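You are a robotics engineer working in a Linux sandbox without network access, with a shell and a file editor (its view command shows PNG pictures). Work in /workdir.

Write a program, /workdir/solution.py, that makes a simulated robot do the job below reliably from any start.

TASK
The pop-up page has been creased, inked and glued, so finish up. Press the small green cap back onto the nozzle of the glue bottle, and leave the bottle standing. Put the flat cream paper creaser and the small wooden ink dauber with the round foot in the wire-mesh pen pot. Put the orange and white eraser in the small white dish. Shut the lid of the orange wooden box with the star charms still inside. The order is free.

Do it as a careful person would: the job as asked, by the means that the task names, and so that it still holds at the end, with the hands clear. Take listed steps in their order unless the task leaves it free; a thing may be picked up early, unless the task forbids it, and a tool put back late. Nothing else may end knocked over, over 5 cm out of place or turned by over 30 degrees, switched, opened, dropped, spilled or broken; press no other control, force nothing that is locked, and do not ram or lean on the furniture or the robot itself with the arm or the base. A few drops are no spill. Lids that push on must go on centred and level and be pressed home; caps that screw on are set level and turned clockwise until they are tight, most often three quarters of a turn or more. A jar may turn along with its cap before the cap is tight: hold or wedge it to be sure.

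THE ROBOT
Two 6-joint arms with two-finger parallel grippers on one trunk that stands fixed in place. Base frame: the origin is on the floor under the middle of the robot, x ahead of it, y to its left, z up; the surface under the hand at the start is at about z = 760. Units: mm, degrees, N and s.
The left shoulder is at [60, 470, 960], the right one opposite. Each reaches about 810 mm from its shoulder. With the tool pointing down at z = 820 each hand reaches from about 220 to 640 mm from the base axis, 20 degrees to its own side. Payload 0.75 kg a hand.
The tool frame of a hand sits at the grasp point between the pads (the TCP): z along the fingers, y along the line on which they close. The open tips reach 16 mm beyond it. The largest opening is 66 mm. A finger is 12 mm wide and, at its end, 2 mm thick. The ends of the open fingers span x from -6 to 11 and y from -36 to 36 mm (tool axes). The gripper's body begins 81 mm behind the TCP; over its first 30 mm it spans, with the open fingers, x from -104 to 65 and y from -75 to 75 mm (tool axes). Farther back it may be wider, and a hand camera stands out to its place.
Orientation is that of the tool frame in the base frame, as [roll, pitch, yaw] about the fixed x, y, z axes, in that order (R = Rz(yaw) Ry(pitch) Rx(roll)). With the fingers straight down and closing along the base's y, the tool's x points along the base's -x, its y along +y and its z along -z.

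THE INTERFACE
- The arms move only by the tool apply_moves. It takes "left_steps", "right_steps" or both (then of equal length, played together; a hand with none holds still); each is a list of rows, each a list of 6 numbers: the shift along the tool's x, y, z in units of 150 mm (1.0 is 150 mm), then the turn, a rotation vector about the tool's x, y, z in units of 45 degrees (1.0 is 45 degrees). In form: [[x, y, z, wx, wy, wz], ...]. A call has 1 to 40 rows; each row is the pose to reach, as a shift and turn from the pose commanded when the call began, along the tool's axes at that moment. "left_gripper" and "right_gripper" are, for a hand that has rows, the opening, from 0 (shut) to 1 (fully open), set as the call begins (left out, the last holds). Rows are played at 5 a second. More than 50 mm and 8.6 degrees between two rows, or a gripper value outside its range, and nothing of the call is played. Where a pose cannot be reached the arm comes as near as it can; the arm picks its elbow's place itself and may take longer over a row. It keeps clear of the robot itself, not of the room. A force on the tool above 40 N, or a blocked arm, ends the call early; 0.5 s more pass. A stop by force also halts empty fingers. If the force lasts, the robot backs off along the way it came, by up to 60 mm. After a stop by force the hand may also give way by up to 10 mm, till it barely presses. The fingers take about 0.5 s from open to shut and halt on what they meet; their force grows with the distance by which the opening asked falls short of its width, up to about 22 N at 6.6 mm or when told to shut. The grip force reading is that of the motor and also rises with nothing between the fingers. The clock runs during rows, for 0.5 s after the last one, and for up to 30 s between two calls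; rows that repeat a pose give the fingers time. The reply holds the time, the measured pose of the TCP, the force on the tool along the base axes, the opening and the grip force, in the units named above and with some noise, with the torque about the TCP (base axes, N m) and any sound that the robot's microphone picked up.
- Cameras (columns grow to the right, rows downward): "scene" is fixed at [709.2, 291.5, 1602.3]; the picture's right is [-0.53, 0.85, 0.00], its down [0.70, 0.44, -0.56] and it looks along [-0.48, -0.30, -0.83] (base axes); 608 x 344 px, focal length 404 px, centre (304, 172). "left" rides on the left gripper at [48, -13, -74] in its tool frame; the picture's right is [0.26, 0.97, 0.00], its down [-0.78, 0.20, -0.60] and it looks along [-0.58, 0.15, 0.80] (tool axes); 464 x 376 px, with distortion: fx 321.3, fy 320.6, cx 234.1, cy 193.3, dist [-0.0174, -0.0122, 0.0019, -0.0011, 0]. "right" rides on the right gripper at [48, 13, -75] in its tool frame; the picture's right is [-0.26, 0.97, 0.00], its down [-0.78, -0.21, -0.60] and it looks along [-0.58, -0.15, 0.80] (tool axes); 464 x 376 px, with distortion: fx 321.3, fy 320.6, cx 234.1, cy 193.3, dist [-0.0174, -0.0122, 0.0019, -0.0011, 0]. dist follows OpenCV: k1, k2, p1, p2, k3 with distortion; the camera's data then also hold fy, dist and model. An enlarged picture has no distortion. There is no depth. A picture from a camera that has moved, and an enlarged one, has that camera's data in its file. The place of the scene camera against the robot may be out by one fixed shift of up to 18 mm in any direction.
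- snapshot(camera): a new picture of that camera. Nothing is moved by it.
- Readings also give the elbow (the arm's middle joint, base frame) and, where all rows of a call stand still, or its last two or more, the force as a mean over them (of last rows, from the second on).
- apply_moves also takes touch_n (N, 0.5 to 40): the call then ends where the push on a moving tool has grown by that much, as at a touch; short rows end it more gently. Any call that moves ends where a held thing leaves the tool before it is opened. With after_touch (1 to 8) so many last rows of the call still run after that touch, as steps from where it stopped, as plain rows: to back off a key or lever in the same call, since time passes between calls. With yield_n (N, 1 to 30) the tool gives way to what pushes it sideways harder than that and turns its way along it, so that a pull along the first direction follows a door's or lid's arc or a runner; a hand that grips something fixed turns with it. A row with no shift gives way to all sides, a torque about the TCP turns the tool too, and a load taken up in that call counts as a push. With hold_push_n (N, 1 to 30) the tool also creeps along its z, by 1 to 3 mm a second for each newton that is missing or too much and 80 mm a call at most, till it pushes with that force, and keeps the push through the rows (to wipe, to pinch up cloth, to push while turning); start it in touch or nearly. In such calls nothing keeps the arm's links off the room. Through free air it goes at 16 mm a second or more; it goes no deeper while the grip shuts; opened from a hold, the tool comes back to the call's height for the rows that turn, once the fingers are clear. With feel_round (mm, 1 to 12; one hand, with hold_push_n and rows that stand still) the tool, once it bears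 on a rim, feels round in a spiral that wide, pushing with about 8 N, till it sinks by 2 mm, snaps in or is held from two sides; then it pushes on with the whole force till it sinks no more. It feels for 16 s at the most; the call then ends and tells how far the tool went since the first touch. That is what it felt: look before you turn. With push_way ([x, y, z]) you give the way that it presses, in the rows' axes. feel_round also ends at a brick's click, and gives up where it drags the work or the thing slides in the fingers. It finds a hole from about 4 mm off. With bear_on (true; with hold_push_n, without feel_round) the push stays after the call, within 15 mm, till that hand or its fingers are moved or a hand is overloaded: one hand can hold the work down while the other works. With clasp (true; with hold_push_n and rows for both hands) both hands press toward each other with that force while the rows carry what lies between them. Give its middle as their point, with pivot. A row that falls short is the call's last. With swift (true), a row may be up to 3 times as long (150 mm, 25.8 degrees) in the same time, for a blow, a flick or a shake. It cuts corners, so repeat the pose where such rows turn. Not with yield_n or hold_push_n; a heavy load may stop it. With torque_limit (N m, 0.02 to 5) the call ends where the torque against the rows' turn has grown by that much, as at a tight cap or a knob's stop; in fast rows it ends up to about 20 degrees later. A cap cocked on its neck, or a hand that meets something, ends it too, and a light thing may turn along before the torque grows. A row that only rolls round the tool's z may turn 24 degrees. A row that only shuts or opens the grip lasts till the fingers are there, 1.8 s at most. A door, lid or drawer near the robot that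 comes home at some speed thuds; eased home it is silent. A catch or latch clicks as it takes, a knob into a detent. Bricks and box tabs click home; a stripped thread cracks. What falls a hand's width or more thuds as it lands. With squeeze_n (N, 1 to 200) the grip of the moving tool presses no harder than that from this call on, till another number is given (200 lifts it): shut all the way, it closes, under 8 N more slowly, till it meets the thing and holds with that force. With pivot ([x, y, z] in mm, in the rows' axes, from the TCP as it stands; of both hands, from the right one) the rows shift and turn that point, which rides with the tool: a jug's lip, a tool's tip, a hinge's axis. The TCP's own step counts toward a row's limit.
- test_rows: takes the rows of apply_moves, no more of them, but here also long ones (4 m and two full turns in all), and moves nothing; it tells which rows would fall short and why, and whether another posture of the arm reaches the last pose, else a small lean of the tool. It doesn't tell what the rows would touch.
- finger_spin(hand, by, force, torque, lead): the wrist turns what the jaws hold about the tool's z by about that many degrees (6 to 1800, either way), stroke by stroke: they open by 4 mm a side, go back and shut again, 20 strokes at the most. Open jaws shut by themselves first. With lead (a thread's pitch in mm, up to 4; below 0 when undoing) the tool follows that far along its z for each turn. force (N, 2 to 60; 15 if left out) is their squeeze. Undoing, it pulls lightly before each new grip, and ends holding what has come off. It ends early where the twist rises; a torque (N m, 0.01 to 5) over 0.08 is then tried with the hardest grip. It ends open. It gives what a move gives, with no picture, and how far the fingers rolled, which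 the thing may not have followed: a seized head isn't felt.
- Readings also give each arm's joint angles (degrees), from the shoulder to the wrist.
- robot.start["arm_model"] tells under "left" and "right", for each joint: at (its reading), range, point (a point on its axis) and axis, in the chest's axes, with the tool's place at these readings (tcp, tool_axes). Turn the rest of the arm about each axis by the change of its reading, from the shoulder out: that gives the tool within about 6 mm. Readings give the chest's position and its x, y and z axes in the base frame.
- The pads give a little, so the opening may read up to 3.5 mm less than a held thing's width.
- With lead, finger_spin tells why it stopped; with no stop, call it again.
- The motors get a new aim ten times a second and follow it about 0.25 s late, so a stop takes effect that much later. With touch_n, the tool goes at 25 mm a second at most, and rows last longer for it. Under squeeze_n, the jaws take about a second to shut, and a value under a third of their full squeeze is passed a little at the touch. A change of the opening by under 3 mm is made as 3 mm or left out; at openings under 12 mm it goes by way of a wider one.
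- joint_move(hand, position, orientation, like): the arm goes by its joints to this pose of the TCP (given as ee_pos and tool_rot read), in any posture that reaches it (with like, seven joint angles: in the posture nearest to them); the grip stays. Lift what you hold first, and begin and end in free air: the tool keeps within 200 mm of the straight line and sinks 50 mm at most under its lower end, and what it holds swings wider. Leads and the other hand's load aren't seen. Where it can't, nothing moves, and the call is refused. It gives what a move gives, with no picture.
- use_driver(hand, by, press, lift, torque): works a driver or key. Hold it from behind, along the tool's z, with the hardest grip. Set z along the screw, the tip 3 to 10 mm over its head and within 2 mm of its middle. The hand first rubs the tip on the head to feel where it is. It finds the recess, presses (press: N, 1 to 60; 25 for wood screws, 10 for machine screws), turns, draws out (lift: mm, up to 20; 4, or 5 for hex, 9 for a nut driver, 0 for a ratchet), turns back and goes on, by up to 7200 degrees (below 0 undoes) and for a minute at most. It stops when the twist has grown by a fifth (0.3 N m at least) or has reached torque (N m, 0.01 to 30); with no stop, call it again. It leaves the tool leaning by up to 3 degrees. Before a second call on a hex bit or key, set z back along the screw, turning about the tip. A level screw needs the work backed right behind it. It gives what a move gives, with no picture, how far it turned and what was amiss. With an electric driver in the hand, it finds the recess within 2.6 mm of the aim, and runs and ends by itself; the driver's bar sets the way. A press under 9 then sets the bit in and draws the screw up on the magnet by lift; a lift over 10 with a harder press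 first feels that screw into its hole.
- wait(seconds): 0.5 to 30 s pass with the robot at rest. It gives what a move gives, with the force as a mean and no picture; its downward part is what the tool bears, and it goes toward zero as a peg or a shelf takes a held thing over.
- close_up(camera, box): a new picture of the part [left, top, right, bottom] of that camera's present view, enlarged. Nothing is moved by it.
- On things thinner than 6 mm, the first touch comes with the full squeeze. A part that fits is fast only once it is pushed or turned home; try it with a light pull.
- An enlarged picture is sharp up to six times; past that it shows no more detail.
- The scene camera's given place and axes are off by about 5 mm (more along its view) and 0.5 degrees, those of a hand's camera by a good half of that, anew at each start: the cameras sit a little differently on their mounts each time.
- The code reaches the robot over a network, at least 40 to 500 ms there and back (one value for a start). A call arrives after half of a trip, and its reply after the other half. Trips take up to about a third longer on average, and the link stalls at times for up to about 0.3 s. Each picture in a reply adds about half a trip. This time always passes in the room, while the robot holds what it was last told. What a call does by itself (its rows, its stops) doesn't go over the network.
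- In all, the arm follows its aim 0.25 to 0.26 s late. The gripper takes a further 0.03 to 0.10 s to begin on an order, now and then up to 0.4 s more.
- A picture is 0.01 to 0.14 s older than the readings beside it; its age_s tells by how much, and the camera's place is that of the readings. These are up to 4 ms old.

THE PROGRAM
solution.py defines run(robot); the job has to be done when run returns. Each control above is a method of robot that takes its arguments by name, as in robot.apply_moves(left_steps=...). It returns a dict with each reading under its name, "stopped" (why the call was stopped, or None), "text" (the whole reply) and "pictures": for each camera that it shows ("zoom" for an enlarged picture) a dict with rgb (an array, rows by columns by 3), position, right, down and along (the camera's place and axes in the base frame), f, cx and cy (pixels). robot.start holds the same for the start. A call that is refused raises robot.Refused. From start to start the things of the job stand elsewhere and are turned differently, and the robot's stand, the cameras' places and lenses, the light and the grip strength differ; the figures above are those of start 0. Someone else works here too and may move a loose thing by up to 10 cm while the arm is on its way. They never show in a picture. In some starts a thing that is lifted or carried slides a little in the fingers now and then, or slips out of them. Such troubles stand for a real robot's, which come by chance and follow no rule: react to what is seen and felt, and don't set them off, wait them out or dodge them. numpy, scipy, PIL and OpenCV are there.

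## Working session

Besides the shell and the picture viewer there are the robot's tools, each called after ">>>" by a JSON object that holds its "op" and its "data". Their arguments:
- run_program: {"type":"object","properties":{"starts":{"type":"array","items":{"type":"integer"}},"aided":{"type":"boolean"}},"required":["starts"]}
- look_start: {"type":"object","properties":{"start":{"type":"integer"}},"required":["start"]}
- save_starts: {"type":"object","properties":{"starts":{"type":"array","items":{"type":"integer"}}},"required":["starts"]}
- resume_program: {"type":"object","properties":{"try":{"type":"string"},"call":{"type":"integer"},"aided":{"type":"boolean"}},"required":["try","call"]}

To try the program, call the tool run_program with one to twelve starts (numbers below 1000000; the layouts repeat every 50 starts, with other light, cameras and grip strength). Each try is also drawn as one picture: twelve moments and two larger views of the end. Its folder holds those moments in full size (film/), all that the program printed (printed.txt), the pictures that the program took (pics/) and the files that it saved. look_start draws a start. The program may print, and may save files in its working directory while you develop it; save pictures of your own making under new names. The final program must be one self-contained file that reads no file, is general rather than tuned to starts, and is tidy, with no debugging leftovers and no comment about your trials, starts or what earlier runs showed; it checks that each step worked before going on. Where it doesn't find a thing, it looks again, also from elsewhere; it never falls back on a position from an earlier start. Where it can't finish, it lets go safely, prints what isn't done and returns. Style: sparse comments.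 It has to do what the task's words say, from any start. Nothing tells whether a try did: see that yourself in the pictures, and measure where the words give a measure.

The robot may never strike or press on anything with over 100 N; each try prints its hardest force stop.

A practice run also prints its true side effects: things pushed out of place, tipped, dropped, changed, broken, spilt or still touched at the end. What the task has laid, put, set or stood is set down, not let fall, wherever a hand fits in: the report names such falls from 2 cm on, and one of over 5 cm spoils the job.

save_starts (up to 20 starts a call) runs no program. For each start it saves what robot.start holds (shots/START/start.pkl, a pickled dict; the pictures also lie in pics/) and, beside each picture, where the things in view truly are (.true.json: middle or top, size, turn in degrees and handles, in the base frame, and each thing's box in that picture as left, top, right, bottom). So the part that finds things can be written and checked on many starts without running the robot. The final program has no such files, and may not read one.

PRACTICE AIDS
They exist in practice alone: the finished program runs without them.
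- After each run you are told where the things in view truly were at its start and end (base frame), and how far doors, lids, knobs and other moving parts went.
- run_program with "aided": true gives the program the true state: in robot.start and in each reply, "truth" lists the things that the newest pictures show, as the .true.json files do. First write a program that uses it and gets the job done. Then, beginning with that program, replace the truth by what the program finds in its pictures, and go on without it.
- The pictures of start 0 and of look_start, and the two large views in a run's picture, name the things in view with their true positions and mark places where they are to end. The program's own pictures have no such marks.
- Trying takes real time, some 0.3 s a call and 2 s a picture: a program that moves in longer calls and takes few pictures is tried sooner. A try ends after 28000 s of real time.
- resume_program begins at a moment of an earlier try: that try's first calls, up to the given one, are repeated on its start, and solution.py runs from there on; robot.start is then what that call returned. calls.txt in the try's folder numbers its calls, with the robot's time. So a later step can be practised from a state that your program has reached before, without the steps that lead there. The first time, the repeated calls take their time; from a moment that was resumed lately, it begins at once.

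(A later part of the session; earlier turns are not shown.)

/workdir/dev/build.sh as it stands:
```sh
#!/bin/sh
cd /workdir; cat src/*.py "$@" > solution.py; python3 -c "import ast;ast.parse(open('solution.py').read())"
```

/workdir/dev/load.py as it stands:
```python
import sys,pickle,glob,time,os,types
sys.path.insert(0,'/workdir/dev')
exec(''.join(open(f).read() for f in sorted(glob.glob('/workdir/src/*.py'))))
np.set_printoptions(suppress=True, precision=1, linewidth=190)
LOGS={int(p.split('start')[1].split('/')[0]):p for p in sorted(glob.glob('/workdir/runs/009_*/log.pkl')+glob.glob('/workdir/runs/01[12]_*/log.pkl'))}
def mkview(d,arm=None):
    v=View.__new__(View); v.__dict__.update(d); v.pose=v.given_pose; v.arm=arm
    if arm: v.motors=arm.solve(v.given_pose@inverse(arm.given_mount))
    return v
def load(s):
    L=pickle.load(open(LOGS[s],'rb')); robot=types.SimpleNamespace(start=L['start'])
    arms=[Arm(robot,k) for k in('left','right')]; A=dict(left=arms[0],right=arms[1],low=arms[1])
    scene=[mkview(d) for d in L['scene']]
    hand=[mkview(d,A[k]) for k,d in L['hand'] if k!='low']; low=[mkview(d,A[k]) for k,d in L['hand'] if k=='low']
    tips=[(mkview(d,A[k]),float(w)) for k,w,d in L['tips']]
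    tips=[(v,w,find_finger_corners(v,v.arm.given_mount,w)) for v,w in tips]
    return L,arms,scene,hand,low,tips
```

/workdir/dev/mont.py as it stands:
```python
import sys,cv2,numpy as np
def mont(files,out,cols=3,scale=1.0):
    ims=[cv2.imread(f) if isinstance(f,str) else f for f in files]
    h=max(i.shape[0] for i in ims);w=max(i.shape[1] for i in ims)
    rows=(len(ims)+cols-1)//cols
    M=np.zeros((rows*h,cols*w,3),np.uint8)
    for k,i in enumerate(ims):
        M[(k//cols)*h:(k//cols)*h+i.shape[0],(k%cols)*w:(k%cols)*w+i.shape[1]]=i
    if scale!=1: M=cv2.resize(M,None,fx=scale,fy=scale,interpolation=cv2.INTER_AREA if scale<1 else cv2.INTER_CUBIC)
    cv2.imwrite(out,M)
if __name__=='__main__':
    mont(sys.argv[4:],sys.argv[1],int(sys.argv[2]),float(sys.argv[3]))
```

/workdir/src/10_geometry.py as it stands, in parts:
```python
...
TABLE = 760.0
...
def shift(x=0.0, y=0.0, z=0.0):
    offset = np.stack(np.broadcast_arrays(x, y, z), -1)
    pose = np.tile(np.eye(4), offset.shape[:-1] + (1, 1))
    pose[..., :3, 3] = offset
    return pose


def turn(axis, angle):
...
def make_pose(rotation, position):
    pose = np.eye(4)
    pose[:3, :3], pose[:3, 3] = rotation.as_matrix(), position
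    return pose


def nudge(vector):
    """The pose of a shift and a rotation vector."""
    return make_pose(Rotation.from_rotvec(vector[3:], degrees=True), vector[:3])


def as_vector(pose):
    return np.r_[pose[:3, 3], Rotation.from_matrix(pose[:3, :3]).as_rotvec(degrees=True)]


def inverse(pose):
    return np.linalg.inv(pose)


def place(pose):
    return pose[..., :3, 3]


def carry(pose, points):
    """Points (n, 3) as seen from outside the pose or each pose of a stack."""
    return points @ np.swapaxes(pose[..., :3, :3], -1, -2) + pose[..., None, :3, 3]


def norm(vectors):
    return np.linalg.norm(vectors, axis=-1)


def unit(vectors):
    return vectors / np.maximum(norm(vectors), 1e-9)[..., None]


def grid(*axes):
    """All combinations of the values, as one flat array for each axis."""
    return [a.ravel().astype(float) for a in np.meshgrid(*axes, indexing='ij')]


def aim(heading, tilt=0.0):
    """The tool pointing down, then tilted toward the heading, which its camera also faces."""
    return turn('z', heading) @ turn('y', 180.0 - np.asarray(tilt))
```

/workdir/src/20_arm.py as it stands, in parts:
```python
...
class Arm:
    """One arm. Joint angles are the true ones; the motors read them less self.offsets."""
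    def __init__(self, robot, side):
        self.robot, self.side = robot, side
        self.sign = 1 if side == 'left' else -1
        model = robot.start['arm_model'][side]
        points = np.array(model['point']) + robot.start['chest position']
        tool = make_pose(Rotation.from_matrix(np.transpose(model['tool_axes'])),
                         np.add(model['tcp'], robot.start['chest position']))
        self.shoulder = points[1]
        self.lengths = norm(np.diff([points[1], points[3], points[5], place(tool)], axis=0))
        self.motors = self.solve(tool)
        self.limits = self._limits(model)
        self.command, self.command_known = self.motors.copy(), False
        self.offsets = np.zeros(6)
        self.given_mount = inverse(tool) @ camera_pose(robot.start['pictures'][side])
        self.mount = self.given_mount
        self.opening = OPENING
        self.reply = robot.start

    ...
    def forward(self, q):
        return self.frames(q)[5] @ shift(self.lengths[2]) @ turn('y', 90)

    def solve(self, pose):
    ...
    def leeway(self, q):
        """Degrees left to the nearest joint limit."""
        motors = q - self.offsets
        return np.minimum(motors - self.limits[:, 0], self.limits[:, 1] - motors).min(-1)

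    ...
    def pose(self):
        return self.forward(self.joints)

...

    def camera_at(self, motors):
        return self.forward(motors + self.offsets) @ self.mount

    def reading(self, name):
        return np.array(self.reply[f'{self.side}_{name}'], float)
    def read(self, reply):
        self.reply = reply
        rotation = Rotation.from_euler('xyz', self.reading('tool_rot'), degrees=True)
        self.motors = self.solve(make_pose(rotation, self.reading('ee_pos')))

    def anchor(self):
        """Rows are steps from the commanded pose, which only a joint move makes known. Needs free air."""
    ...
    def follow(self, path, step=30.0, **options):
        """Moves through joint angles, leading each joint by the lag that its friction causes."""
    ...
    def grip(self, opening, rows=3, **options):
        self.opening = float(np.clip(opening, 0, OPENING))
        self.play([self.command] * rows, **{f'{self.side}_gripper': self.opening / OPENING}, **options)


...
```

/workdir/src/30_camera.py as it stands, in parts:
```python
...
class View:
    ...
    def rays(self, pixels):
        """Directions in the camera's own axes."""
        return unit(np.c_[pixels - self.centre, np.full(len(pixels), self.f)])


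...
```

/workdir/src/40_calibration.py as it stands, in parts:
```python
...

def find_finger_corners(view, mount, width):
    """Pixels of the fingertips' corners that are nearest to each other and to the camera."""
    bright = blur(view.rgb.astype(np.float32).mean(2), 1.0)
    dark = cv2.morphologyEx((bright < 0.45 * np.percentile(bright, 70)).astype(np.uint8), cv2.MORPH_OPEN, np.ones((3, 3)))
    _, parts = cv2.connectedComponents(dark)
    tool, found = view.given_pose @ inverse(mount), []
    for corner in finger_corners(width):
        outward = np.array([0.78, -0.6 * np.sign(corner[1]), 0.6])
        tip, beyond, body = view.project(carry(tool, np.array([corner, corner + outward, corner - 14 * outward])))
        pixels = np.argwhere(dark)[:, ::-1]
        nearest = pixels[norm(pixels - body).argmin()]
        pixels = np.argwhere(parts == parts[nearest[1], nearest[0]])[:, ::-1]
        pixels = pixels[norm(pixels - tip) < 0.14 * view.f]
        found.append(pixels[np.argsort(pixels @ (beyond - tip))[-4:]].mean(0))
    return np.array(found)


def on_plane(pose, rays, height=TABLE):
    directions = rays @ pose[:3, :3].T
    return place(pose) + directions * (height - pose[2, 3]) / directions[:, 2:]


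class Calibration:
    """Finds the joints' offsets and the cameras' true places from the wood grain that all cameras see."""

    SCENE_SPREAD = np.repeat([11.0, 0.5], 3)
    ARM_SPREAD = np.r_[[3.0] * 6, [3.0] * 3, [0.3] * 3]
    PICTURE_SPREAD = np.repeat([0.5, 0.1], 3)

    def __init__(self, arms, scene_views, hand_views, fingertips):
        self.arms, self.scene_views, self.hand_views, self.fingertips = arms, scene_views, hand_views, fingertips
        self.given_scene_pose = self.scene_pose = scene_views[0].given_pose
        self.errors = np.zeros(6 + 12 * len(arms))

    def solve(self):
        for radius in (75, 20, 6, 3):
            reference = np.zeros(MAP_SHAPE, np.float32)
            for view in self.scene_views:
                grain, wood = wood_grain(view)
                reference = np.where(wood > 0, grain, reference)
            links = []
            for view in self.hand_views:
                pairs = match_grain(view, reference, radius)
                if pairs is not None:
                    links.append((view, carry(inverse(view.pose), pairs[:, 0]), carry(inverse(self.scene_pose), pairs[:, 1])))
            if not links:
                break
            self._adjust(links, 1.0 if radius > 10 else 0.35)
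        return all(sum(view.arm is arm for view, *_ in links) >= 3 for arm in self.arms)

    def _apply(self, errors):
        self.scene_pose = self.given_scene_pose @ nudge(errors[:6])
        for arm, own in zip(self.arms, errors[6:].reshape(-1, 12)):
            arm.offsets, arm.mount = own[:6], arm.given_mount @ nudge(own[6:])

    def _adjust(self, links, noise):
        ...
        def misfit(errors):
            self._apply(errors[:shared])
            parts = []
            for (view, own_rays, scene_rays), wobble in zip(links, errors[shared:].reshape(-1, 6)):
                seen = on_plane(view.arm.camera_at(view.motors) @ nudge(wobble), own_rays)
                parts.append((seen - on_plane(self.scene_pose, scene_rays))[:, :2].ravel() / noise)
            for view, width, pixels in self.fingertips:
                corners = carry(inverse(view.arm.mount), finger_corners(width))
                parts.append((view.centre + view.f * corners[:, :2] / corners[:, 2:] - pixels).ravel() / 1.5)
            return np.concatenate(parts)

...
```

```bash
cd /workdir && cat > dev/cal1.py <<'E'
exec(open('/workdir/dev/load.py').read())
for s in map(int,sys.argv[1:]):
    L,arms,scene,hand,low,tips=load(s); t=time.time()
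    C=Calibration(arms,scene[1:],hand+low,tips); ok=C.solve(); now,wob,links,cov=C.debug
    a=arms[1]
    print(s,ok,'n',len(links),min(len(l[1]) for l in links),'med',np.median(np.abs(now)).round(2),'wob',np.sqrt((wob**2).mean(0))*10,'L',C.errors[6:12],'R',C.errors[18:24],'touch',np.array([a.forward(m+a.offsets)[2,3]-a.forward(m)[2,3] for m,F in L['touch']]),[w.round(1) for (v,_,_),w in zip(links,wob) if v in low][:1])
    pickle.dump((C.errors,[((hand+low).index(v),a,b) for v,a,b in links]),open('/workdir/dev/cal_%d.pkl'%s,'wb'))
E
export OMP_NUM_THREADS=1 OPENBLAS_NUM_THREADS=1; (python3 dev/cal1.py 0 1 2 3 4 5 > /tmp/a.txt & python3 dev/cal1.py 6 7 8 9 10 11 > /tmp/b.txt; wait); cat /tmp/a.txt /tmp/b.txt
```

```text
0 True n 18 30 med 0.38 wob [3.9 5.8 6.  0.8 0.8 1. ] L [ 0.3  0.  -0.2 -1.8 -2.1  1.8] R [ 2.2  0.5 -0.3 -6.5 -1.4  1.4] touch [-1.2 -1.6 -1.4] [array([-0.9,  0.8, -0.5, -0.1, -0.1,  0.2])]
1 True n 19 27 med 0.35 wob [3.  3.7 2.7 0.6 0.6 0.3] L [ 0.2 -0.3 -0.3  0.2  2.5  0.5] R [ 0.6  0.1 -0.2 -0.5  0.5  0.2] touch [0.1 0.1 0.1] [array([ 0.2,  0.1,  0.1, -0. , -0. , -0. ])]
2 True n 18 54 med 0.31 wob [3.5 3.5 3.3 0.4 0.6 0.7] L [ 0.1 -0.1  0.1 -0.4 -2.1  3. ] R [-0.  -0.1  0.   0.3 -1.7  1.3] touch [0.3 0.4] [array([ 0.2,  0.1,  0.5, -0. , -0. , -0.1])]
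3 True n 16 11 med 0.33 wob [5.5 6.9 4.4 0.9 0.8 0.6] L [ 1.4 -0.4  0.8 -2.8  2.9  1.3] R [-0.7 -1.4  1.7  4.8 -1.4  2.7] touch [2.8 4.5 3.7] []
4 True n 15 12 med 0.46 wob [2.9 4.  3.8 0.9 0.6 0.7] L [ 1.7 -0.5 -0.4 -4.6 -0.4 -2.1] R [ 1.5 -0.2  0.5 -3.2 -3.3  4.5] touch [-0.4] []
5 True n 17 12 med 0.34 wob [2.9 3.7 2.7 0.5 0.4 0.4] L [-0.4  0.2 -0.3  2.7  2.  -2.2] R [ 0.4 -0.2 -0.   1.1 -1.3 -1.2] touch [1.4] [array([ 0.5, -0.6, -0. ,  0.1,  0.1, -0. ])]
6 True n 17 39 med 0.37 wob [4.  3.5 3.5 0.4 0.5 0.5] L [ 0.3 -0.5  0.2 -1.  -1.3  1.4] R [ 0.5 -0.1  0.3 -1.2 -2.1  2.6] touch [-0.4] [array([-0.1,  0.6,  0.2, -0.1, -0.1,  0.1])]
7 True n 17 25 med 0.27 wob [3.  2.8 2.2 0.4 0.4 0.5] L [-0.2 -0.  -0.2  1.1  1.4 -1.9] R [ 0.3  0.2 -0.2 -0.1 -0.1 -0. ] touch [-0.5] [array([ 0.1,  0.2, -0.3, -0. , -0.1,  0.1])]
8 True n 15 34 med 0.3 wob [2.8 3.  2.8 0.5 0.4 0.4] L [ 0.2 -0.2  0.5 -0.5 -1.1 -2.9] R [-0.7 -0.4  0.4  2.3 -0.7  0.4] touch [1.6] []
9 True n 16 10 med 0.35 wob [4.  3.5 2.6 0.5 0.3 0.4] L [-0.8 -0.4  0.4  1.9 -0.7  1.7] R [-1.  -0.3  0.2  2.6  0.4 -2.4] touch [1.4] []
10 True n 15 30 med 0.41 wob [2.1 3.8 2.7 0.5 0.4 0.3] L [-2.1  0.3 -0.4  4.2 -1.6 -3.9] R [-0.7  0.4 -0.8  0.8  1.8 -1. ] touch [0.4] []
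11 True n 17 38 med 0.31 wob [2.4 3.2 1.6 0.5 0.4 0.3] L [-0.5  0.1 -0.2  1.1 -1.4 -1. ] R [-0.   0.  -0.4 -0.4 -0.4 -1.4] touch [1.1] [array([ 0.3, -0.1, -0.1,  0.1, -0. ,  0. ])]
```

```bash
cd /workdir && cat > dev/cal2.py <<'E'
exec(open('/workdir/dev/load.py').read())
for s in map(int,sys.argv[1:]):
    L,arms,scene,hand,low,tips=load(s); V=hand+low
    C=Calibration(arms,scene[1:],V,tips); C.errors,links=pickle.load(open('/workdir/dev/cal_%d.pkl'%s,'rb')); links=[(V[i],a,b) for i,a,b in links]
    C.PICTURE_SPREAD=np.repeat([3.0,0.6],3); C._adjust(links,0.35); now,wob,links,cov=C.debug
    print(s,C.errors[:6],C.errors[6:18],C.errors[18:])
    for (v,a,b),w in zip(links,wob):
        A=v.arm; T=A.camera_at(v.motors)@nudge(w)@inverse(A.mount); T0=A.forward(v.motors); Tm=A.forward(v.motors+A.offsets)
        W=turn('z',v.motors[0])[:3,:3]
        print(A.side[0],'%3d'%len(a),v.motors.round(),'dp',(place(T)-place(T0))@W,'dr',as_vector(T@inverse(T0))[3:]@W,'res',(place(T)-place(Tm))@W,as_vector(T@inverse(Tm))[3:]@W)
E
python3 dev/cal2.py 0 3
```

```text
0 [-17.6  -0.3  28.4  -0.4   0.   -0.2] [-1.   0.1  1.2 -1.7 -3.7  0.7  1.1 -2.   0.5  0.   0.2 -0. ] [ 3.4 -0.1  1.7 -6.5 -3.   2.8 -0.8  1.4 -6.  -0.1 -0.1 -0.1]
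l 108 [-18. -91. 102.  -3.  88. -18.] dp [  6.6 -17.4  -8.5] dr [-1.8 -2.5 -1.2] res [-0.7 -6.7 -1.2] [-0.1 -0.1 -0. ]
l 141 [-48. -85.  94.  -3.  85. -48.] dp [ 11.1 -12.6  -7.3] dr [-1.7 -2.5 -1.3] res [ 3.5 -1.  -0.7] [ 0.  -0.1 -0.1]
l 135 [-62. -60.  62.  -0.  89. -52.] dp [ 9.9 -9.5 -6.3] dr [-1.5 -2.4 -1.6] res [1.4 4.8 0.5] [ 0.2 -0.1  0. ]
l 108 [-38. -63.  70.  -0.  83.  42.] dp [  8.  -14.4  -6.5] dr [-1.9 -2.2 -1.4] res [ 0.1 -0.5  0.3] [-0.2  0.2  0.1]
l 182 [-29. -71.  82.   9.  76. 109.] dp [  4.7 -17.8  -7.4] dr [-1.8 -2.  -1.7] res [-3.3 -4.2 -0.4] [-0.   0.3  0.3]
l 128 [-43. -60.  68. -19.  89. -71.] dp [  7.8 -11.9  -5.5] dr [-1.7 -2.8 -0.6] res [0.6 1.3 0.3] [-0.1 -0.4 -0.4]
l  63 [-22. -92. 107.  -6.  60.  20.] dp [  6.6 -15.2  -4.2] dr [-1.2 -2.5 -0.9] res [ 0.1 -4.9 -0.5] [ 0.2 -0.1 -0.1]
l  45 [-51. -64.  73.   1.  50.  -1.] dp [ 5.6 -9.8 -2. ] dr [-0.7 -2.5 -1. ] res [-0.8  4.4  0.6] [ 0.7 -0.1  0.3]
r 187 [ 18. -91. 102.   3.  88.  18.] dp [ 2.9 -2.4 -9.2] dr [-6.5 -1.8  2. ] res [ 0.6  4.7 -0. ] [ 0.2 -0.3  0.1]
r 203 [ 48. -85.  94.   3.  85.  48.] dp [  6.2  -3.9 -10.1] dr [-6.7 -1.5  1.8] res [ 3.5 -0.2 -1.5] [-0.2  0.   0.1]
r 151 [ 62. -60.  62.   0.  89.  52.] dp [  5.1  -1.5 -10. ] dr [-6.7 -1.3  1.1] res [ 0.8 -6.1 -3. ] [-0.3  0.4  0.1]
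r 100 [ 38. -63.  70.   0.  84. -42.] dp [ 3.4  4.  -7.8] dr [-6.3 -1.3  1.7] res [-0.2  0.2 -0.7] [0.  0.4 0. ]
r 185 [  29.  -71.   81.   -9.   77. -109.] dp [ 1.5  6.8 -3.7] dr [-6.2 -1.4  2.3] res [-4.3  3.1 -0.3] [-0.2  0.6 -0.3]
r 195 [ 43. -60.  68.  19.  89.  71.] dp [ -0.6  -0.5 -16.5] dr [-6.8 -1.   1.2] res [ 0.5 -4.2 -1.6] [-0.1 -0.3  0.4]
r  72 [ 22. -91. 108.   6.  60. -20.] dp [ 2.   3.5 -6.7] dr [-5.9 -1.7  2.5] res [1.3 3.2 1.2] [-0.4 -0.4  0. ]
r  69 [ 11. -75. 124.  -0.  41.  11.] dp [ 1.9  5.2 -2.1] dr [-4.2 -1.7  5.5] res [3.4 2.7 2.7] [-0.2 -0.1 -0.2]
r  34 [  4. -57.  96.  -0.  51. -36.] dp [-2.9  8.5 -2.2] dr [-4.8 -1.7  4.8] res [-2.6  1.5  3.3] [-0.  -0.2 -0.1]
r  30 [ -8. -65. 109.   0.  46.  11.] dp [-3.8  5.6 -2.3] dr [-4.  -2.1  5.2] res [-2.8  0.7  2.9] [ 0.4 -0.5 -0.1]
3 [ 4.5 -3.8 10.4  0.3 -0.4 -0.3] [ 0.7 -0.1  1.5 -2.8  1.7  0.8 -1.9  1.3  2.   0.1  0.  -0.2] [-0.  -1.4  2.8  4.9 -2.6  3.5 -0.8 -1.9 -4.6  0.1 -0.1  0.1]
l 149 [-18. -91. 103.  -3.  88. -17.] dp [ -9.8 -10.4  -4.5] dr [-3.2  3.1  0.3] res [ 2.8 -3.5  0.1] [-0.3 -0.1 -0. ]
l 162 [-49. -85.  93.  -3.  85. -48.] dp [-10.3  -5.3  -6.6] dr [-2.8  3.1  0.1] res [ 2.1  0.9 -0.7] [ 0.  -0.1 -0. ]
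l 109 [-62. -60.  62.   0.  88. -52.] dp [-14.1   0.   -7.6] dr [-2.8  3.2 -0.1] res [-2.4  4.5 -0.4] [ 0.1 -0.  -0. ]
l  90 [-38. -63.  70.  -1.  83.  42.] dp [-13.5  -5.5  -7.2] dr [-2.9  3.2  0.3] res [-1.1 -0.8 -0.3] [-0.  -0.   0.1]
l 164 [-29. -71.  82.   9.  77. 109.] dp [-14.1  -7.9  -9. ] dr [-2.7  3.5  0.9] res [-0.6 -3.3  0.1] [0.  0.2 0.3]
l 130 [-43. -60.  68. -19.  89. -72.] dp [-12.1  -2.   -3.1] dr [-2.9  2.6 -0.6] res [-1.3  2.2 -0.5] [ 0.1 -0.2 -0.3]
l  71 [-22. -91. 107.  -6.  60.  21.] dp [-11.3  -9.4  -8.1] dr [-2.6  3.   0.4] res [ 1.6 -4.3  0.8] [-0.  -0.1 -0. ]
l  16 [-51. -63.  73.   1.  50.  -1.] dp [-13.8  -0.2 -12.8] dr [-2.2  3.3  0.5] res [-2.2  1.2 -0. ] [0.2 0.1 0. ]
r  15 [ 18. -91. 102.   4.  88.  18.] dp [-2.4 18.4 -5.8] dr [ 4.5 -0.9 -4.6] res [1.9 1.6 0.3] [ 0.3 -0.   0.1]
r  81 [ 48. -84.  93.   4.  85.  48.] dp [-0.1 16.6 -4.1] dr [ 4.6 -1.1 -4.4] res [ 3.9 -0.1  0.7] [ 0.  -0.2  0.2]
r 127 [ 62. -60.  62.  -0.  89.  52.] dp [-3.5 12.9 -2.8] dr [ 5.  -1.3 -3.9] res [-1.1 -3.9 -0. ] [ 0.1 -0.2 -0.1]
r  75 [ 38. -63.  70.   0.  83. -41.] dp [-5.9 17.9 -4. ] dr [ 4.9 -1.3 -4.3] res [-2.7  1.2 -1. ] [ 0.  -0.2 -0.1]
r  98 [  29.  -71.   81.   -9.   76. -109.] dp [-7.7 19.8 -7.9] dr [ 5.1 -1.4 -4.6] res [-3.2  3.3 -1.5] [ 0.   0.2 -0.5]
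r  11 [ 43. -60.  67.  19.  89.  72.] dp [-2.6 13.8 -0.4] dr [ 4.2  0.1 -4.5] res [-0.6 -1.8 -2.7] [-0.2 -0.1  0.3]
r  34 [ 22. -91. 107.   6.  60. -21.] dp [-3.  17.9 -0.6] dr [ 5.2 -0.7 -5.1] res [1.7 4.3 3.4] [-0.3  0.1  0. ]
r  35 [ 51. -63.  73.  -1.  50.   1.] dp [-7.  11.6 -1.6] dr [ 6.2 -1.4 -4.1] res [-2.8 -1.  -0.3] [-0.3 -0.2 -0.2]
```

```bash
cd /workdir && python3 - <<'E'
s=open('src/40_calibration.py').read()
s=s.replace("""                seen = on_plane(view.arm.camera_at(view.motors) @ nudge(wobble), own_rays)
                parts.append((seen - on_plane(self.scene_pose, scene_rays))[:, :2].ravel() / noise)
""","""                camera = view.arm.camera_at(view.motors) @ nudge(wobble)
                points = carry(inverse(camera), on_plane(self.scene_pose, scene_rays))
                parts.append((points * own_rays[:, 2:] / points[:, 2:] - own_rays)[:, :2].ravel() / noise)
""")
open('src/40_calibration.py','w').write(s)
E
cat > dev/cal3.py <<'E'
exec(open('/workdir/dev/load.py').read())
def mk(axy,az):
    def camera_at(self,m):
        T=self.forward(m+self.offsets); p0=place(self.forward(m)); T[:3,3]=p0+(place(T)-p0)*[axy,axy,az]
        return T@self.mount
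    return camera_at
for s in map(int,sys.argv[1:]):
    L,arms,scene,hand,low,tips=load(s); V=hand+low; out=[]
    for axy,az in [(1,1),(1,0.5),(1,0),(0.7,0.7),(0.7,0),(0.4,0.4),(0.4,0),(0,0)]:
        Arm.camera_at=mk(axy,az)
        C=Calibration(arms,scene[1:],V,tips); C.errors,links=pickle.load(open('/workdir/dev/cal_%d.pkl'%s,'rb')); links=[(V[i],a,b) for i,a,b in links]
        C._adjust(links,0.35); now,wob,links,cov=C.debug
        sp=np.r_[C.SCENE_SPREAD,C.ARM_SPREAD,C.ARM_SPREAD]
        out.append(((wob/C.PICTURE_SPREAD)**2).sum()+4*np.log1p((now/2)**2).sum()+((C.errors/sp)**2).sum())
    print(s,(np.array(out)-min(out)).round())
E
export OMP_NUM_THREADS=1 OPENBLAS_NUM_THREADS=1; (python3 dev/cal3.py 0 1 2 3 4 5 > /tmp/a.txt & python3 dev/cal3.py 6 7 8 9 10 11 > /tmp/b.txt; wait); cat /tmp/a.txt /tmp/b.txt
```

```text
0 [   0.  109.  391.   77.  399.  297.  481. 1239.]
1 [  0.  12.  53.   3.  56.  23.  66. 247.]
2 [  0.  25.  87.  15.  86.  65.  88. 635.]
3 [  0.  26. 190.  24. 192. 139. 248. 782.]
4 [   0.   63.  298.   18.  280.  137.  292. 1029.]
5 [  0.  18.  63.   5.  59.  44.  77. 195.]
6 [  0.  26.  98.  12.  96.  60. 100. 411.]
7 [ 0.  7. 23.  6. 26. 20. 33. 71.]
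8 [  0.  10.  46.   2.  47.  23.  56. 121.]
9 [  0.  18.  79.   8.  77.  45.  93. 173.]
10 [  0.  37. 165.  27. 170. 111. 199. 405.]
11 [  0.  13.  51.  10.  53.  37.  59. 285.]
```

```bash
cd /workdir && cat > dev/cal3.py <<'E'
exec(open('/workdir/dev/load.py').read())
for s in map(int,sys.argv[1:]):
    L,arms,scene,hand,low,tips=load(s); V=hand+low; out=[]; E=[]
    for pri in [(3,3,3),(3,.05,.05),(3,.05,3),(3,3,.05),(.05,3,3)]:
        C=Calibration(arms,scene[1:],V,tips); C.errors,links=pickle.load(open('/workdir/dev/cal_%d.pkl'%s,'rb')); links=[(V[i],a,b) for i,a,b in links]
        C.ARM_SPREAD=np.r_[pri,C.ARM_SPREAD[3:]]
        C._adjust(links,0.35); now,wob,links,cov=C.debug
        sp=np.r_[C.SCENE_SPREAD,C.ARM_SPREAD,C.ARM_SPREAD]
        out.append(((wob/C.PICTURE_SPREAD)**2).sum()+4*np.log1p((now/2)**2).sum()+((C.errors/sp)**2).sum()); a=arms[1]
        E.append((C.errors.copy(),np.mean([a.forward(m+a.offsets)[2,3] for m,F in L['touch']])))
    print(s,(np.array(out)-min(out)).round(),'free',E[0][0][6:12],E[0][0][18:24],'%.1f'%E[0][1],'tight',E[1][0][6:12],E[1][0][18:24],'%.1f'%E[1][1])
E
export OMP_NUM_THREADS=1 OPENBLAS_NUM_THREADS=1; (python3 dev/cal3.py 0 1 2 3 4 5 > /tmp/a.txt & python3 dev/cal3.py 6 7 8 9 10 11 > /tmp/b.txt; wait); cat /tmp/a.txt /tmp/b.txt
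```

```text
0 [  0.  27.  24.  10. 577.] free [ 0.4  0.  -0.2 -1.8 -2.   1.8] [ 2.2  0.5 -0.5 -6.5 -1.3  1.3] 774.1 tight [ 0.2 -0.  -0.  -1.8 -2.2  1.7] [ 2.3  0.1 -0.  -6.6 -1.4  1.4] 775.1
1 [ 0. 25.  6.  6. 48.] free [ 0.2 -0.3 -0.3  0.2  2.5  0.6] [ 0.5  0.1 -0.3 -0.5  0.5  0.2] 776.1 tight [ 0.1 -0.1 -0.1  0.2  2.1  0.4] [ 0.6  0.  -0.  -0.5  0.4  0.3] 776.0
2 [0. 1. 1. 1. 2.] free [ 0.1 -0.1  0.1 -0.4 -2.   3.1] [-0.1 -0.  -0.1  0.3 -1.6  1.3] 776.8 tight [ 0.1 -0.  -0.  -0.4 -2.   3.1] [-0.1 -0.  -0.   0.3 -1.6  1.3] 776.7
3 [  0. 101.  93.  60. 231.] free [ 1.5 -0.4  0.8 -2.7  3.   1.3] [-0.7 -1.4  1.6  4.8 -1.3  2.7] 779.9 tight [ 2.  -0.   0.1 -2.7  3.4  1.5] [-0.9 -0.2 -0.   4.8 -0.8  2.3] 777.5
4 [  0.  45.  12.   4. 537.] free [ 1.7 -0.5 -0.3 -4.6 -0.5 -2. ] [ 1.4 -0.1  0.4 -3.2 -3.2  4.4] 775.6 tight [ 1.8 -0.2 -0.1 -4.6 -1.  -1.8] [ 1.4  0.   0.1 -3.2 -3.   4.3] 775.7
5 [ 0.  9.  4.  4. 24.] free [-0.3  0.2 -0.4  2.7  2.  -2.2] [ 0.4 -0.1 -0.1  1.1 -1.2 -1.2] 777.3 tight [-0.3  0.  -0.   2.7  1.8 -2.3] [ 0.5 -0.1 -0.   1.1 -1.4 -1.1] 776.5
6 [ 0. 20. 13.  2. 50.] free [ 0.4 -0.5  0.2 -1.  -1.3  1.5] [ 0.4 -0.   0.2 -1.2 -2.   2.5] 775.6 tight [ 0.4 -0.1 -0.1 -1.  -1.4  1.6] [ 0.3  0.   0.  -1.2 -1.9  2.5] 775.7
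7 [0. 9. 4. 4. 8.] free [-0.1 -0.  -0.3  1.1  1.4 -1.8] [ 0.3  0.2 -0.3 -0.1 -0.  -0.1] 775.1 tight [-0.2 -0.  -0.   1.1  1.2 -2. ] [ 0.3  0.  -0.  -0.1 -0.2  0. ] 775.3
8 [ 0. 14. 10.  7. 52.] free [ 0.2 -0.2  0.5 -0.5 -1.  -2.9] [-0.7 -0.4  0.3  2.3 -0.6  0.4] 777.4 tight [ 0.4  0.   0.  -0.5 -0.8 -2.7] [-0.8 -0.1 -0.   2.3 -0.6  0.3] 776.5
9 [  0.  13.  11.   4. 204.] free [-0.7 -0.3  0.4  1.9 -0.7  1.8] [-1.1 -0.3  0.1  2.6  0.4 -2.4] 777.3 tight [-0.6 -0.   0.   1.9 -0.6  1.9] [-1.2 -0.1 -0.   2.6  0.4 -2.5] 776.5
10 [  0.  27.  13.  24. 456.] free [-2.   0.3 -0.5  4.3 -1.5 -3.8] [-0.8  0.4 -0.9  0.8  1.8 -1.1] 776.8 tight [-2.3  0.  -0.   4.3 -1.7 -4.1] [-0.6 -0.  -0.1  0.8  1.4 -0.8] 776.6
11 [ 0. 10.  1.  8. 32.] free [-0.5  0.1 -0.2  1.1 -1.4 -0.9] [-0.1  0.1 -0.4 -0.4 -0.4 -1.4] 777.2 tight [-0.6  0.  -0.   1.1 -1.5 -1. ] [ 0.  -0.  -0.1 -0.3 -0.7 -1.3] 776.6
```

```bash
cd /workdir && sed -i 's/ARM_SPREAD = np.r_\[\[3.0\] \* 6, \[3.0\] \* 3, \[0.3\] \* 3\]/ARM_SPREAD = np.array([2.0, 0.05, 0.05, 4.0, 3.0, 3.0, 3.0, 3.0, 4.0, 0.3, 0.3, 0.3])/' src/40_calibration.py && cat > dev/cal4.py <<'E'
exec(open('/workdir/dev/load.py').read())
for s in map(int,sys.argv[1:]):
    L,arms,scene,hand,low,tips=load(s); V=hand+low
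    C=Calibration(arms,scene[1:],V,[]); C.errors,links=pickle.load(open('/workdir/dev/cal_%d.pkl'%s,'rb')); links=[(V[i],a,b) for i,a,b in links]
    C._adjust(links,0.35); cov=C.debug[3]; o=[]
    for k,(v,w,px) in enumerate(tips):
        # corners from the rays, with the mount found without them
        R=v.rays(px)@v.arm.mount[:3,:3].T; p=place(v.arm.mount)
        f=lambda x:(np.cross(np.array([[x[0],x[1]-w/2,x[2]],[x[0],x[1]+w/2,x[2]]])-p,R)).ravel()
        r=least_squares(f,[9,0,15]); o.append(np.r_[r.x,np.abs(r.fun).max()])
    print(s,*o,'sd',np.sqrt(np.diag(cov))[12:18],'w',[w for v,w,px in tips])
E
export OMP_NUM_THREADS=1 OPENBLAS_NUM_THREADS=1; (python3 dev/cal4.py 0 1 2 3 4 5 > /tmp/a.txt & python3 dev/cal4.py 6 7 8 9 10 11 > /tmp/b.txt; wait); cat /tmp/a.txt /tmp/b.txt
```

```text
0 [ 9.6 -0.2 14.5  0.2] [ 7.9 -0.  15.3  0. ] sd [0.4 0.3 0.4 0.  0.2 0.2] w [46.1, 46.1]
1 [ 8.2  0.2 13.5  0.1] [ 9.3  0.5 14.9  0.1] sd [0.4 0.3 0.4 0.1 0.2 0.2] w [45.9, 45.9]
2 [ 8.8 -0.7 15.2  0.2] [ 8.7  0.6 15.3  0. ] sd [0.4 0.3 0.4 0.  0.2 0.2] w [45.9, 45.9]
3 [ 9.1  1.1 16.2  0.2] [ 8.3 -1.1 14.3  0.1] sd [0.4 0.3 0.5 0.  0.2 0.2] w [45.9, 45.9]
4 [ 7.9  0.1 14.1  0. ] [ 9.   0.6 16.4  0. ] sd [0.4 0.4 0.5 0.1 0.2 0.2] w [45.9, 45.9]
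5 [ 8.6 -0.1 15.4  0.1] [ 8.5 -0.2 14.4  0. ] sd [0.4 0.4 0.5 0.1 0.2 0.2] w [46.1, 46.1]
6 [ 7.9  0.  14.6  0.1] [ 8.9  0.9 15.6  0.2] sd [0.4 0.3 0.4 0.  0.2 0.2] w [46.0, 46.0]
7 [ 8.1 -0.4 14.5  0.1] [ 9.   1.  15.   0.1] sd [0.4 0.3 0.4 0.1 0.2 0.2] w [45.9, 45.9]
8 [ 9.   0.6 16.5  0.3] [ 8.3  0.1 14.7  0. ] sd [0.4 0.3 0.5 0.1 0.2 0.2] w [46.0, 46.0]
9 [ 8.3 -0.3 15.5  0. ] [ 8.5  0.7 15.   0. ] sd [0.4 0.3 0.5 0.1 0.2 0.2] w [46.0, 46.0]
10 [ 9.1  0.2 14.9  0. ] [ 9.2  0.5 14.2  0.1] sd [0.4 0.3 0.5 0.1 0.2 0.2] w [46.1, 46.1]
11 [ 8.7 -0.4 14.7  0.1] [ 8.2  0.5 14.8  0.2] sd [0.4 0.3 0.4 0.  0.2 0.2] w [45.9, 45.9]
```

```bash
cd /workdir && sed -i 's/^FINGER_CORNER = .*/FINGER_CORNER = np.array([8.65, 0.0, 15.0])/' src/40_calibration.py
cat > src/30_camera.py <<'E'
# ---------------------------------------------------------------- pictures

def camera_pose(picture):
    axes = np.transpose([picture['right'], picture['down'], picture['along']])
    return make_pose(Rotation.from_matrix(axes), picture['position'])


def blur(image, sigma):
    return cv2.GaussianBlur(image, (0, 0), sigma)


def masked_blur(image, mask, sigma):
    return blur(image * mask, sigma) / (blur(mask, sigma) + 1e-6)


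class View:
    """A picture without distortion, and the pose of its camera."""

    def __init__(self, picture, camera):
        self.camera, self.rgb = camera, np.asarray(picture['rgb'])
        self.f, self.centre = picture['f'], np.array([picture['cx'], picture['cy']])
        self.size = np.array(self.rgb.shape[1::-1])
        self.pose = self.given_pose = camera_pose(picture)

    def project(self, points):
        local = (points - place(self.pose)) @ self.pose[:3, :3]
        return self.centre + self.f * local[..., :2] / np.maximum(local[..., 2:], 1e-3)

    def contains(self, pixels, margin=0):
        return np.all((pixels >= margin) & (pixels <= self.size - 1 - margin), -1)

    def rays(self, pixels):
        """Directions in the camera's own axes."""
        return unit(np.c_[pixels - self.centre, np.full(len(pixels), self.f)])


class Camera:
    """The scene camera, or the camera of an arm. self.error leads from its given place to its true one."""

    def __init__(self, robot, arm=None):
        self.robot, self.arm, self.name = robot, arm, arm.side if arm else 'scene'
        self.frame = View(robot.start['pictures'][self.name], self)
        self.given_mount = inverse(arm.forward(arm.motors)) @ self.frame.given_pose if arm else None
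        self.error = np.eye(4)

    @property
    def mount(self):
        return self.given_mount @ self.error

    def true_pose(self, view):
        if self.arm is None:
            return view.given_pose @ self.error
        return self.arm.forward(view.motors + self.arm.offsets) @ self.mount

    def present_frame(self):
        """What the whole picture would cover now."""
        self.frame.pose = self.arm.pose @ self.mount if self.arm else self.true_pose(self.frame)
        return self.frame

    def shoot(self, pixel=None, zoom=1.0):
        half = self.frame.size / 2 / zoom
        middle = half if pixel is None else np.clip(pixel, half, self.frame.size - half)
        box = np.clip(np.r_[middle - half, middle + half], 0, np.tile(self.frame.size, 2))
        view = View(self.robot.close_up(camera=self.name, box=box.round(1).tolist())['pictures']['zoom'], self)
        if self.arm:
            view.motors = self.arm.solve(view.given_pose @ inverse(self.given_mount))
        view.pose = self.true_pose(view)
        return view

    def shoot_at(self, point, span):
        """A picture of about the span around the point, or None where that is out of view."""
        frame = self.present_frame()
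        pixel = frame.project(point)
        zoom = frame.size.min() * norm(point - place(frame.pose)) / (frame.f * span)
        return self.shoot(pixel, np.clip(zoom, 1, 6)) if frame.contains(pixel) else None


E
python3 - <<'E'
s=open('src/20_arm.py').read()
s=s.replace('''        self.given_mount = inverse(tool) @ camera_pose(robot.start['pictures'][side])
        self.mount = self.given_mount
''','''        self.camera = Camera(robot, self)
''')
s=s.replace('''    def camera_at(self, motors):
        return self.forward(motors + self.offsets) @ self.mount

''','')
open('src/20_arm.py','w').write(s)
s=open('src/40_calibration.py').read()
s=s.replace("def find_finger_corners(view, mount, width):","def find_finger_corners(view, width):").replace("view.given_pose @ inverse(mount), []","view.pose @ inverse(view.camera.mount), []")
s=s.replace("""        self.given_scene_pose = self.scene_pose = scene_views[0].given_pose
""","""        self.scene = scene_views[0].camera
""")
s=s.replace("carry(inverse(self.scene_pose), pairs[:, 1])","carry(inverse(self.scene_views[0].pose), pairs[:, 1])")
s=s.replace("view.arm is arm for","view.camera.arm is arm for")
s=s.replace("self.scene_pose = self.given_scene_pose @ nudge(errors[:6])","self.scene.error = nudge(errors[:6])")
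s=s.replace("arm.offsets, arm.mount = own[:6], arm.given_mount @ nudge(own[6:])","arm.offsets, arm.camera.error = own[:6], nudge(own[6:])")
s=s.replace("""            parts = []
""","""            parts, scene_pose = [], self.scene.true_pose(self.scene_views[0])
""")
s=s.replace("view.arm.camera_at(view.motors) @ nudge(wobble)","view.camera.true_pose(view) @ nudge(wobble)").replace("on_plane(self.scene_pose,","on_plane(scene_pose,").replace("inverse(view.arm.mount)","inverse(view.camera.mount)")
s=s.replace("""        for view in self.scene_views:
            view.pose = self.scene_pose
        for view in self.hand_views:
            view.pose = view.arm.camera_at(view.motors)
""","""        for view in self.scene_views + self.hand_views:
            view.pose = view.camera.true_pose(view)
""")
open('src/40_calibration.py','w').write(s)
s=open('dev/load.py').read()
s=s[:s.index('def mkview')]+'''def mkview(d,cam):
    v=View.__new__(View); v.__dict__.update(d); v.pose=v.given_pose; v.camera=cam
    if cam.arm: v.motors=cam.arm.solve(v.given_pose@inverse(cam.given_mount))
    return v
def load(s,cal=False):
    L=pickle.load(open(LOGS[s],'rb')); robot=types.SimpleNamespace(start=L['start'])
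    arms=[Arm(robot,k) for k in('left','right')]; A=dict(left=arms[0].camera,right=arms[1].camera,low=arms[1].camera); sc=Camera(robot)
    scene=[mkview(d,sc) for d in L['scene']]
    hand=[mkview(d,A[k]) for k,d in L['hand'] if k!='low']; low=[mkview(d,A[k]) for k,d in L['hand'] if k=='low']
    tips=[(mkview(d,A[k]),float(w)) for k,w,d in L['tips']]
    tips=[(v,w,find_finger_corners(v,w)) for v,w in tips]
    if cal:
        C=Calibration(arms,scene,hand+low,tips); C._apply(pickle.load(open('/workdir/dev/cal_%d.pkl'%s,'rb'))[0])
        for v in scene+hand+low: v.pose=v.camera.true_pose(v)
    return L,arms,scene,hand,low,tips
'''
open('dev/load.py','w').write(s)
E
cat > dev/exp7.py <<'E'
import pickle
def survey(robot):
    arms = [Arm(robot, s) for s in ('left', 'right')]
    for a in arms: a.anchor(); a.follow([a.solve(shift(240, a.sign*470, 1080) @ aim(0, 0))])
    cam = Camera(robot); scene=[]; hand=[]; tips=[]
    x, y = grid(np.arange(250, 570, 20), np.arange(-370, 470, 20))
    px = cam.frame.project(np.c_[x, y, 0*x+TABLE]); px = px[cam.frame.contains(px)]
    half = cam.frame.size/2/3
    while len(px) > 8:
        cand = np.c_[tuple(grid(np.linspace(half[0], cam.frame.size[0]-half[0], 25), np.linspace(half[1], cam.frame.size[1]-half[1], 25)))]
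        inside = np.all(np.abs(px[None]-cand[:,None]) < half-2, -1)
        k = inside.sum(1).argmax()
        scene.append(cam.shoot(cand[k], 3)); px = px[~inside[k]]
    for a in arms:
        s = a.sign
        for i,(x, y, z, h, t) in enumerate([(300,380,1010,0,-10),(260,230,1020,0,-5),(270,70,1020,-10,0),(400,200,1000,-80,0),(430,300,1000,-140,-10),(330,130,1000,30,-20),(360,330,990,-40,15)]):
            a.follow([a.solve(shift(x, s*y, z) @ aim(s*h, t))]); hand.append(a.camera.shoot())
            if i == 0:
                a.grip(46); v = a.camera.shoot([234,150], 2); tips.append((v, a.width, find_finger_corners(v, a.width))); a.grip(66)
        a.follow([a.solve(shift(240, a.sign*470, 1080) @ aim(0, 0))])
    C = Calibration(arms, scene, hand, tips); print(C.solve(), C.errors.round(1))
    return arms, cam
def run(robot):
    arms, cam = survey(robot); log = []
    T = {t['name']: t for t in robot.start['truth']}
    for name, z, span in [('eraser',766,80),('trinket dish',773,130),('glue bottle',845,190),('glue bottle',910,60),('glue cap',770,40),('wooden trinket box',800,150),('pen pot',809,150),('ink dauber',795,90),('bone folder',763,170)]:
        p = np.r_[T[name]['centre'][:2], z]; a = arms[0] if p[1] > 30 else arms[1]
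        for slant, side in ((0, 0), (58 if z < 900 else 72, 25)):
            h = np.degrees(np.arctan2(*(p - a.shoulder)[1::-1])) + a.sign*side
            R = aim(h, slant - 26); d = R[:3,:3] @ np.array([-0.44, 0, 0.9]); tcp = p - d * (max(975, z) - z) / -d[2] - R[:3,:3] @ [0,0,0]
            tcp = tcp + R[:3,:3] @ [-25,0,0]
            q = a.solve(shift(*tcp) @ R)
            while a.leeway(q) < 0 and slant < 80:
                slant += 10; R = aim(h, slant - 26); d = R[:3,:3] @ np.array([-0.44, 0, 0.9]); tcp = p - d * (975 - z) / -d[2] + R[:3,:3] @ [-25,0,0]; q = a.solve(shift(*tcp) @ R)
            if a.leeway(q) < 0 or tcp[0] < 150: print('skip', name); continue
            a.follow([a.solve(shift(z=40)@a.pose) if a.leeway(a.solve(shift(z=40)@a.pose))>0 else a.joints, q]); v = a.camera.shoot_at(p, span)
            if v: log.append((name, T[name], {k: x for k, x in v.__dict__.items() if k != 'camera'}))
        a.follow([a.solve(shift(240, a.sign*470, 1080) @ aim(0, 0))])
    pickle.dump(log, open('log.pkl', 'wb'))
E
dev/build.sh dev/exp7.py; export OMP_NUM_THREADS=1 OPENBLAS_NUM_THREADS=1; python3 dev/cal1.py 3
```

```text
3 True n 14 12 med 0.37 wob [8.6 6.4 5.7 0.7 1.  0.6] L [ 2.1 -0.   0.  -2.7  3.3  1.6] R [-1.1 -0.1 -0.   4.9 -0.8  2.1] touch [1.  1.6 1.3] []
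```

>>> {"op": "run_program", "data": {"starts": [1], "aided": true}}

```text
start 1: the program ran to its end; ended at 191 s after 82 calls; force stops 0; side effects: none; picture: runs/013_start1/film.png
truly, at the start (base frame, mm): eraser middle [342.0, -155.0, 766.0], turned 113.0 degrees; trinket dish middle [278.0, 53.0, 773.0], turned -103.0 degrees; glue bottle middle [449.0, -51.0, 845.0], turned -98.0 degrees; ink dauber middle [470.0, 372.0, 795.0], turned 62.0 degrees; pen pot middle [444.0, 143.0, 809.0], turned 158.0 degrees; trinket box lid middle [480.0, -180.0, 821.0], turned to 110.0 degrees (shut 0.0, open 110.0); bone folder middle [357.0, 369.0, 763.0], turned -174.0 degrees; glue cap middle [450.0, 20.0, 771.0], turned -90.0 degrees; sailing boat chipboard shape middle [548.0, 83.0, 775.0], turned -90.0 degrees; star charm middle [422.0, -152.0, 765.0], turned -81.0 degrees; seahorse chipboard shape middle [560.0, 149.0, 775.0], turned -90.0 degrees; lighthouse chipboard shape middle [562.0, 120.0, 775.0], turned -90.0 degrees; wooden trinket box middle [430.0, -180.0, 774.0], turned -90.0 degrees; kelp chipboard shape middle [550.0, 40.0, 775.0], turned -90.0 degrees; star charm middle [423.0, -210.0, 765.0], turned -41.0 degrees; star charm middle [439.0, -181.0, 765.0], turned -61.0 degrees
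truly, at the end (base frame, mm): eraser middle [342.0, -155.0, 766.0], turned 113.0 degrees; trinket dish middle [278.0, 53.0, 773.0], turned -103.0 degrees; glue bottle middle [449.0, -51.0, 845.0], turned -98.0 degrees; ink dauber middle [470.0, 372.0, 795.0], turned 62.0 degrees; pen pot middle [444.0, 143.0, 809.0], turned 158.0 degrees; trinket box lid middle [480.0, -180.0, 821.0], turned to 110.0 degrees (shut 0.0, open 110.0); bone folder middle [357.0, 369.0, 763.0], turned -174.0 degrees
truly, parts that move: trinket box lid turns from 0 (shut) to 110 (open) degrees: 110 at the start, 110 to 110 on the way, 110 at the end; journal cover turns from 0 (shut) to 190 (open) degrees: -0 at the start, -0 to -0 on the way, -0 at the end; first journal insert turns from 0 (shut) to 180 (open) degrees: -0 at the start, -0 to -0 on the way, -0 at the end; second journal insert turns from 0 (shut) to 175 (open) degrees: -0 at the start, -0 to -0 on the way, -0 at the end; third journal insert turns from 0 (shut) to 160 (open) degrees: -0 at the start, -0 to -0 on the way, -0 at the end; stapler arm turns from 0 (shut) to 7 (open) degrees: -0 at the start, -0 to -0 on the way, -0 at the end
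True [ 14.6  -9.1 -10.   -0.   -0.7  -0.1   0.2  -0.1  -0.1   0.3   2.1   0.5
  -0.9  -1.2  -3.    0.1   0.1   0.1   0.6   0.   -0.   -0.5   0.3   0.2
   2.3   4.   -1.5  -0.    0.2   0.2]
skip eraser
skip trinket dish
skip bone folder
```

```bash
cd /workdir && cat > dev/shape1.py <<'E'
exec(open('/workdir/dev/load.py').read())
from mont import mont
L=pickle.load(open('runs/013_start1/log.pkl','rb')); ims=[]
for n,t,d in L:
    ims.append(np.ascontiguousarray(d['rgb'][...,::-1])); print(n,place(d['pose']),round(d['f']),{k:v for k,v in t.items() if k not in('name','centre','moves')} if n not in [m for m,_,_ in L[:len(ims)-1]] else '')
mont(ims,'dev/m.png',4,1.0)
E
python3 dev/shape1.py | cut -c1-330
```

```text
eraser [ 342.3 -133.5 1051.2] 1340 {'size': [62.0, 22.0, 12.0], 'yaw': 113.0, 'tilt': 0, 'foot_top_z': [760.0, 772.0]}
trinket dish [ 248.5   80.6 1050.1] 804 {'size': [100.0, 98.0, 25.0], 'yaw': -103.0, 'tilt': 0, 'foot_top_z': [760.0, 785.0]}
glue bottle [ 368.2 -113.9 1048.2] 442 {'size': [38.0, 38.0, 170.0], 'yaw': -98.0, 'tilt': 0, 'foot_top_z': [760.0, 930.0]}
glue bottle [ 195.5 -137.9 1031.2] 637 
glue bottle [ 393.8  -86.3 1048.1] 949 
glue bottle [ 192.2 -140.2 1012.9] 1814 
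glue cap [ 349.6  -84.1 1048.4] 1922 {'size': [14.0, 14.0, 21.0], 'yaw': -90.0, 'tilt': 0, 'foot_top_z': [760.0, 781.0]}
glue cap [  95.4 -141.1 1030.2] 1920 
wooden trinket box [ 399.1 -185.8 1052.7] 631 {'size': [100.0, 70.0, 28.0], 'yaw': -90.0, 'tilt': 0, 'foot_top_z': [760.0, 788.0]}
wooden trinket box [  95.  -244.4 1029.6] 1024 
pen pot [ 410.5  153.7 1052.2] 608 {'size': [80.0, 80.0, 98.0], 'yaw': 158.0, 'tilt': 0, 'foot_top_z': [760.0, 858.0]}
pen pot [ 124.6  217.8 1025.7] 979 
ink dauber [ 479.   355.9 1052.5] 1073 {'size': [32.0, 32.0, 70.0], 'yaw': 62.0, 'tilt': 0, 'foot_top_z': [760.0, 830.0]}
ink dauber [ 129.2  287.8 1025.7] 1750 
bone folder [ 363.4  353.4 1054.6] 639 {'size': [151.0, 20.0, 6.0], 'yaw': -174.0, 'tilt': 0, 'foot_top_z': [760.0, 766.0]}
```

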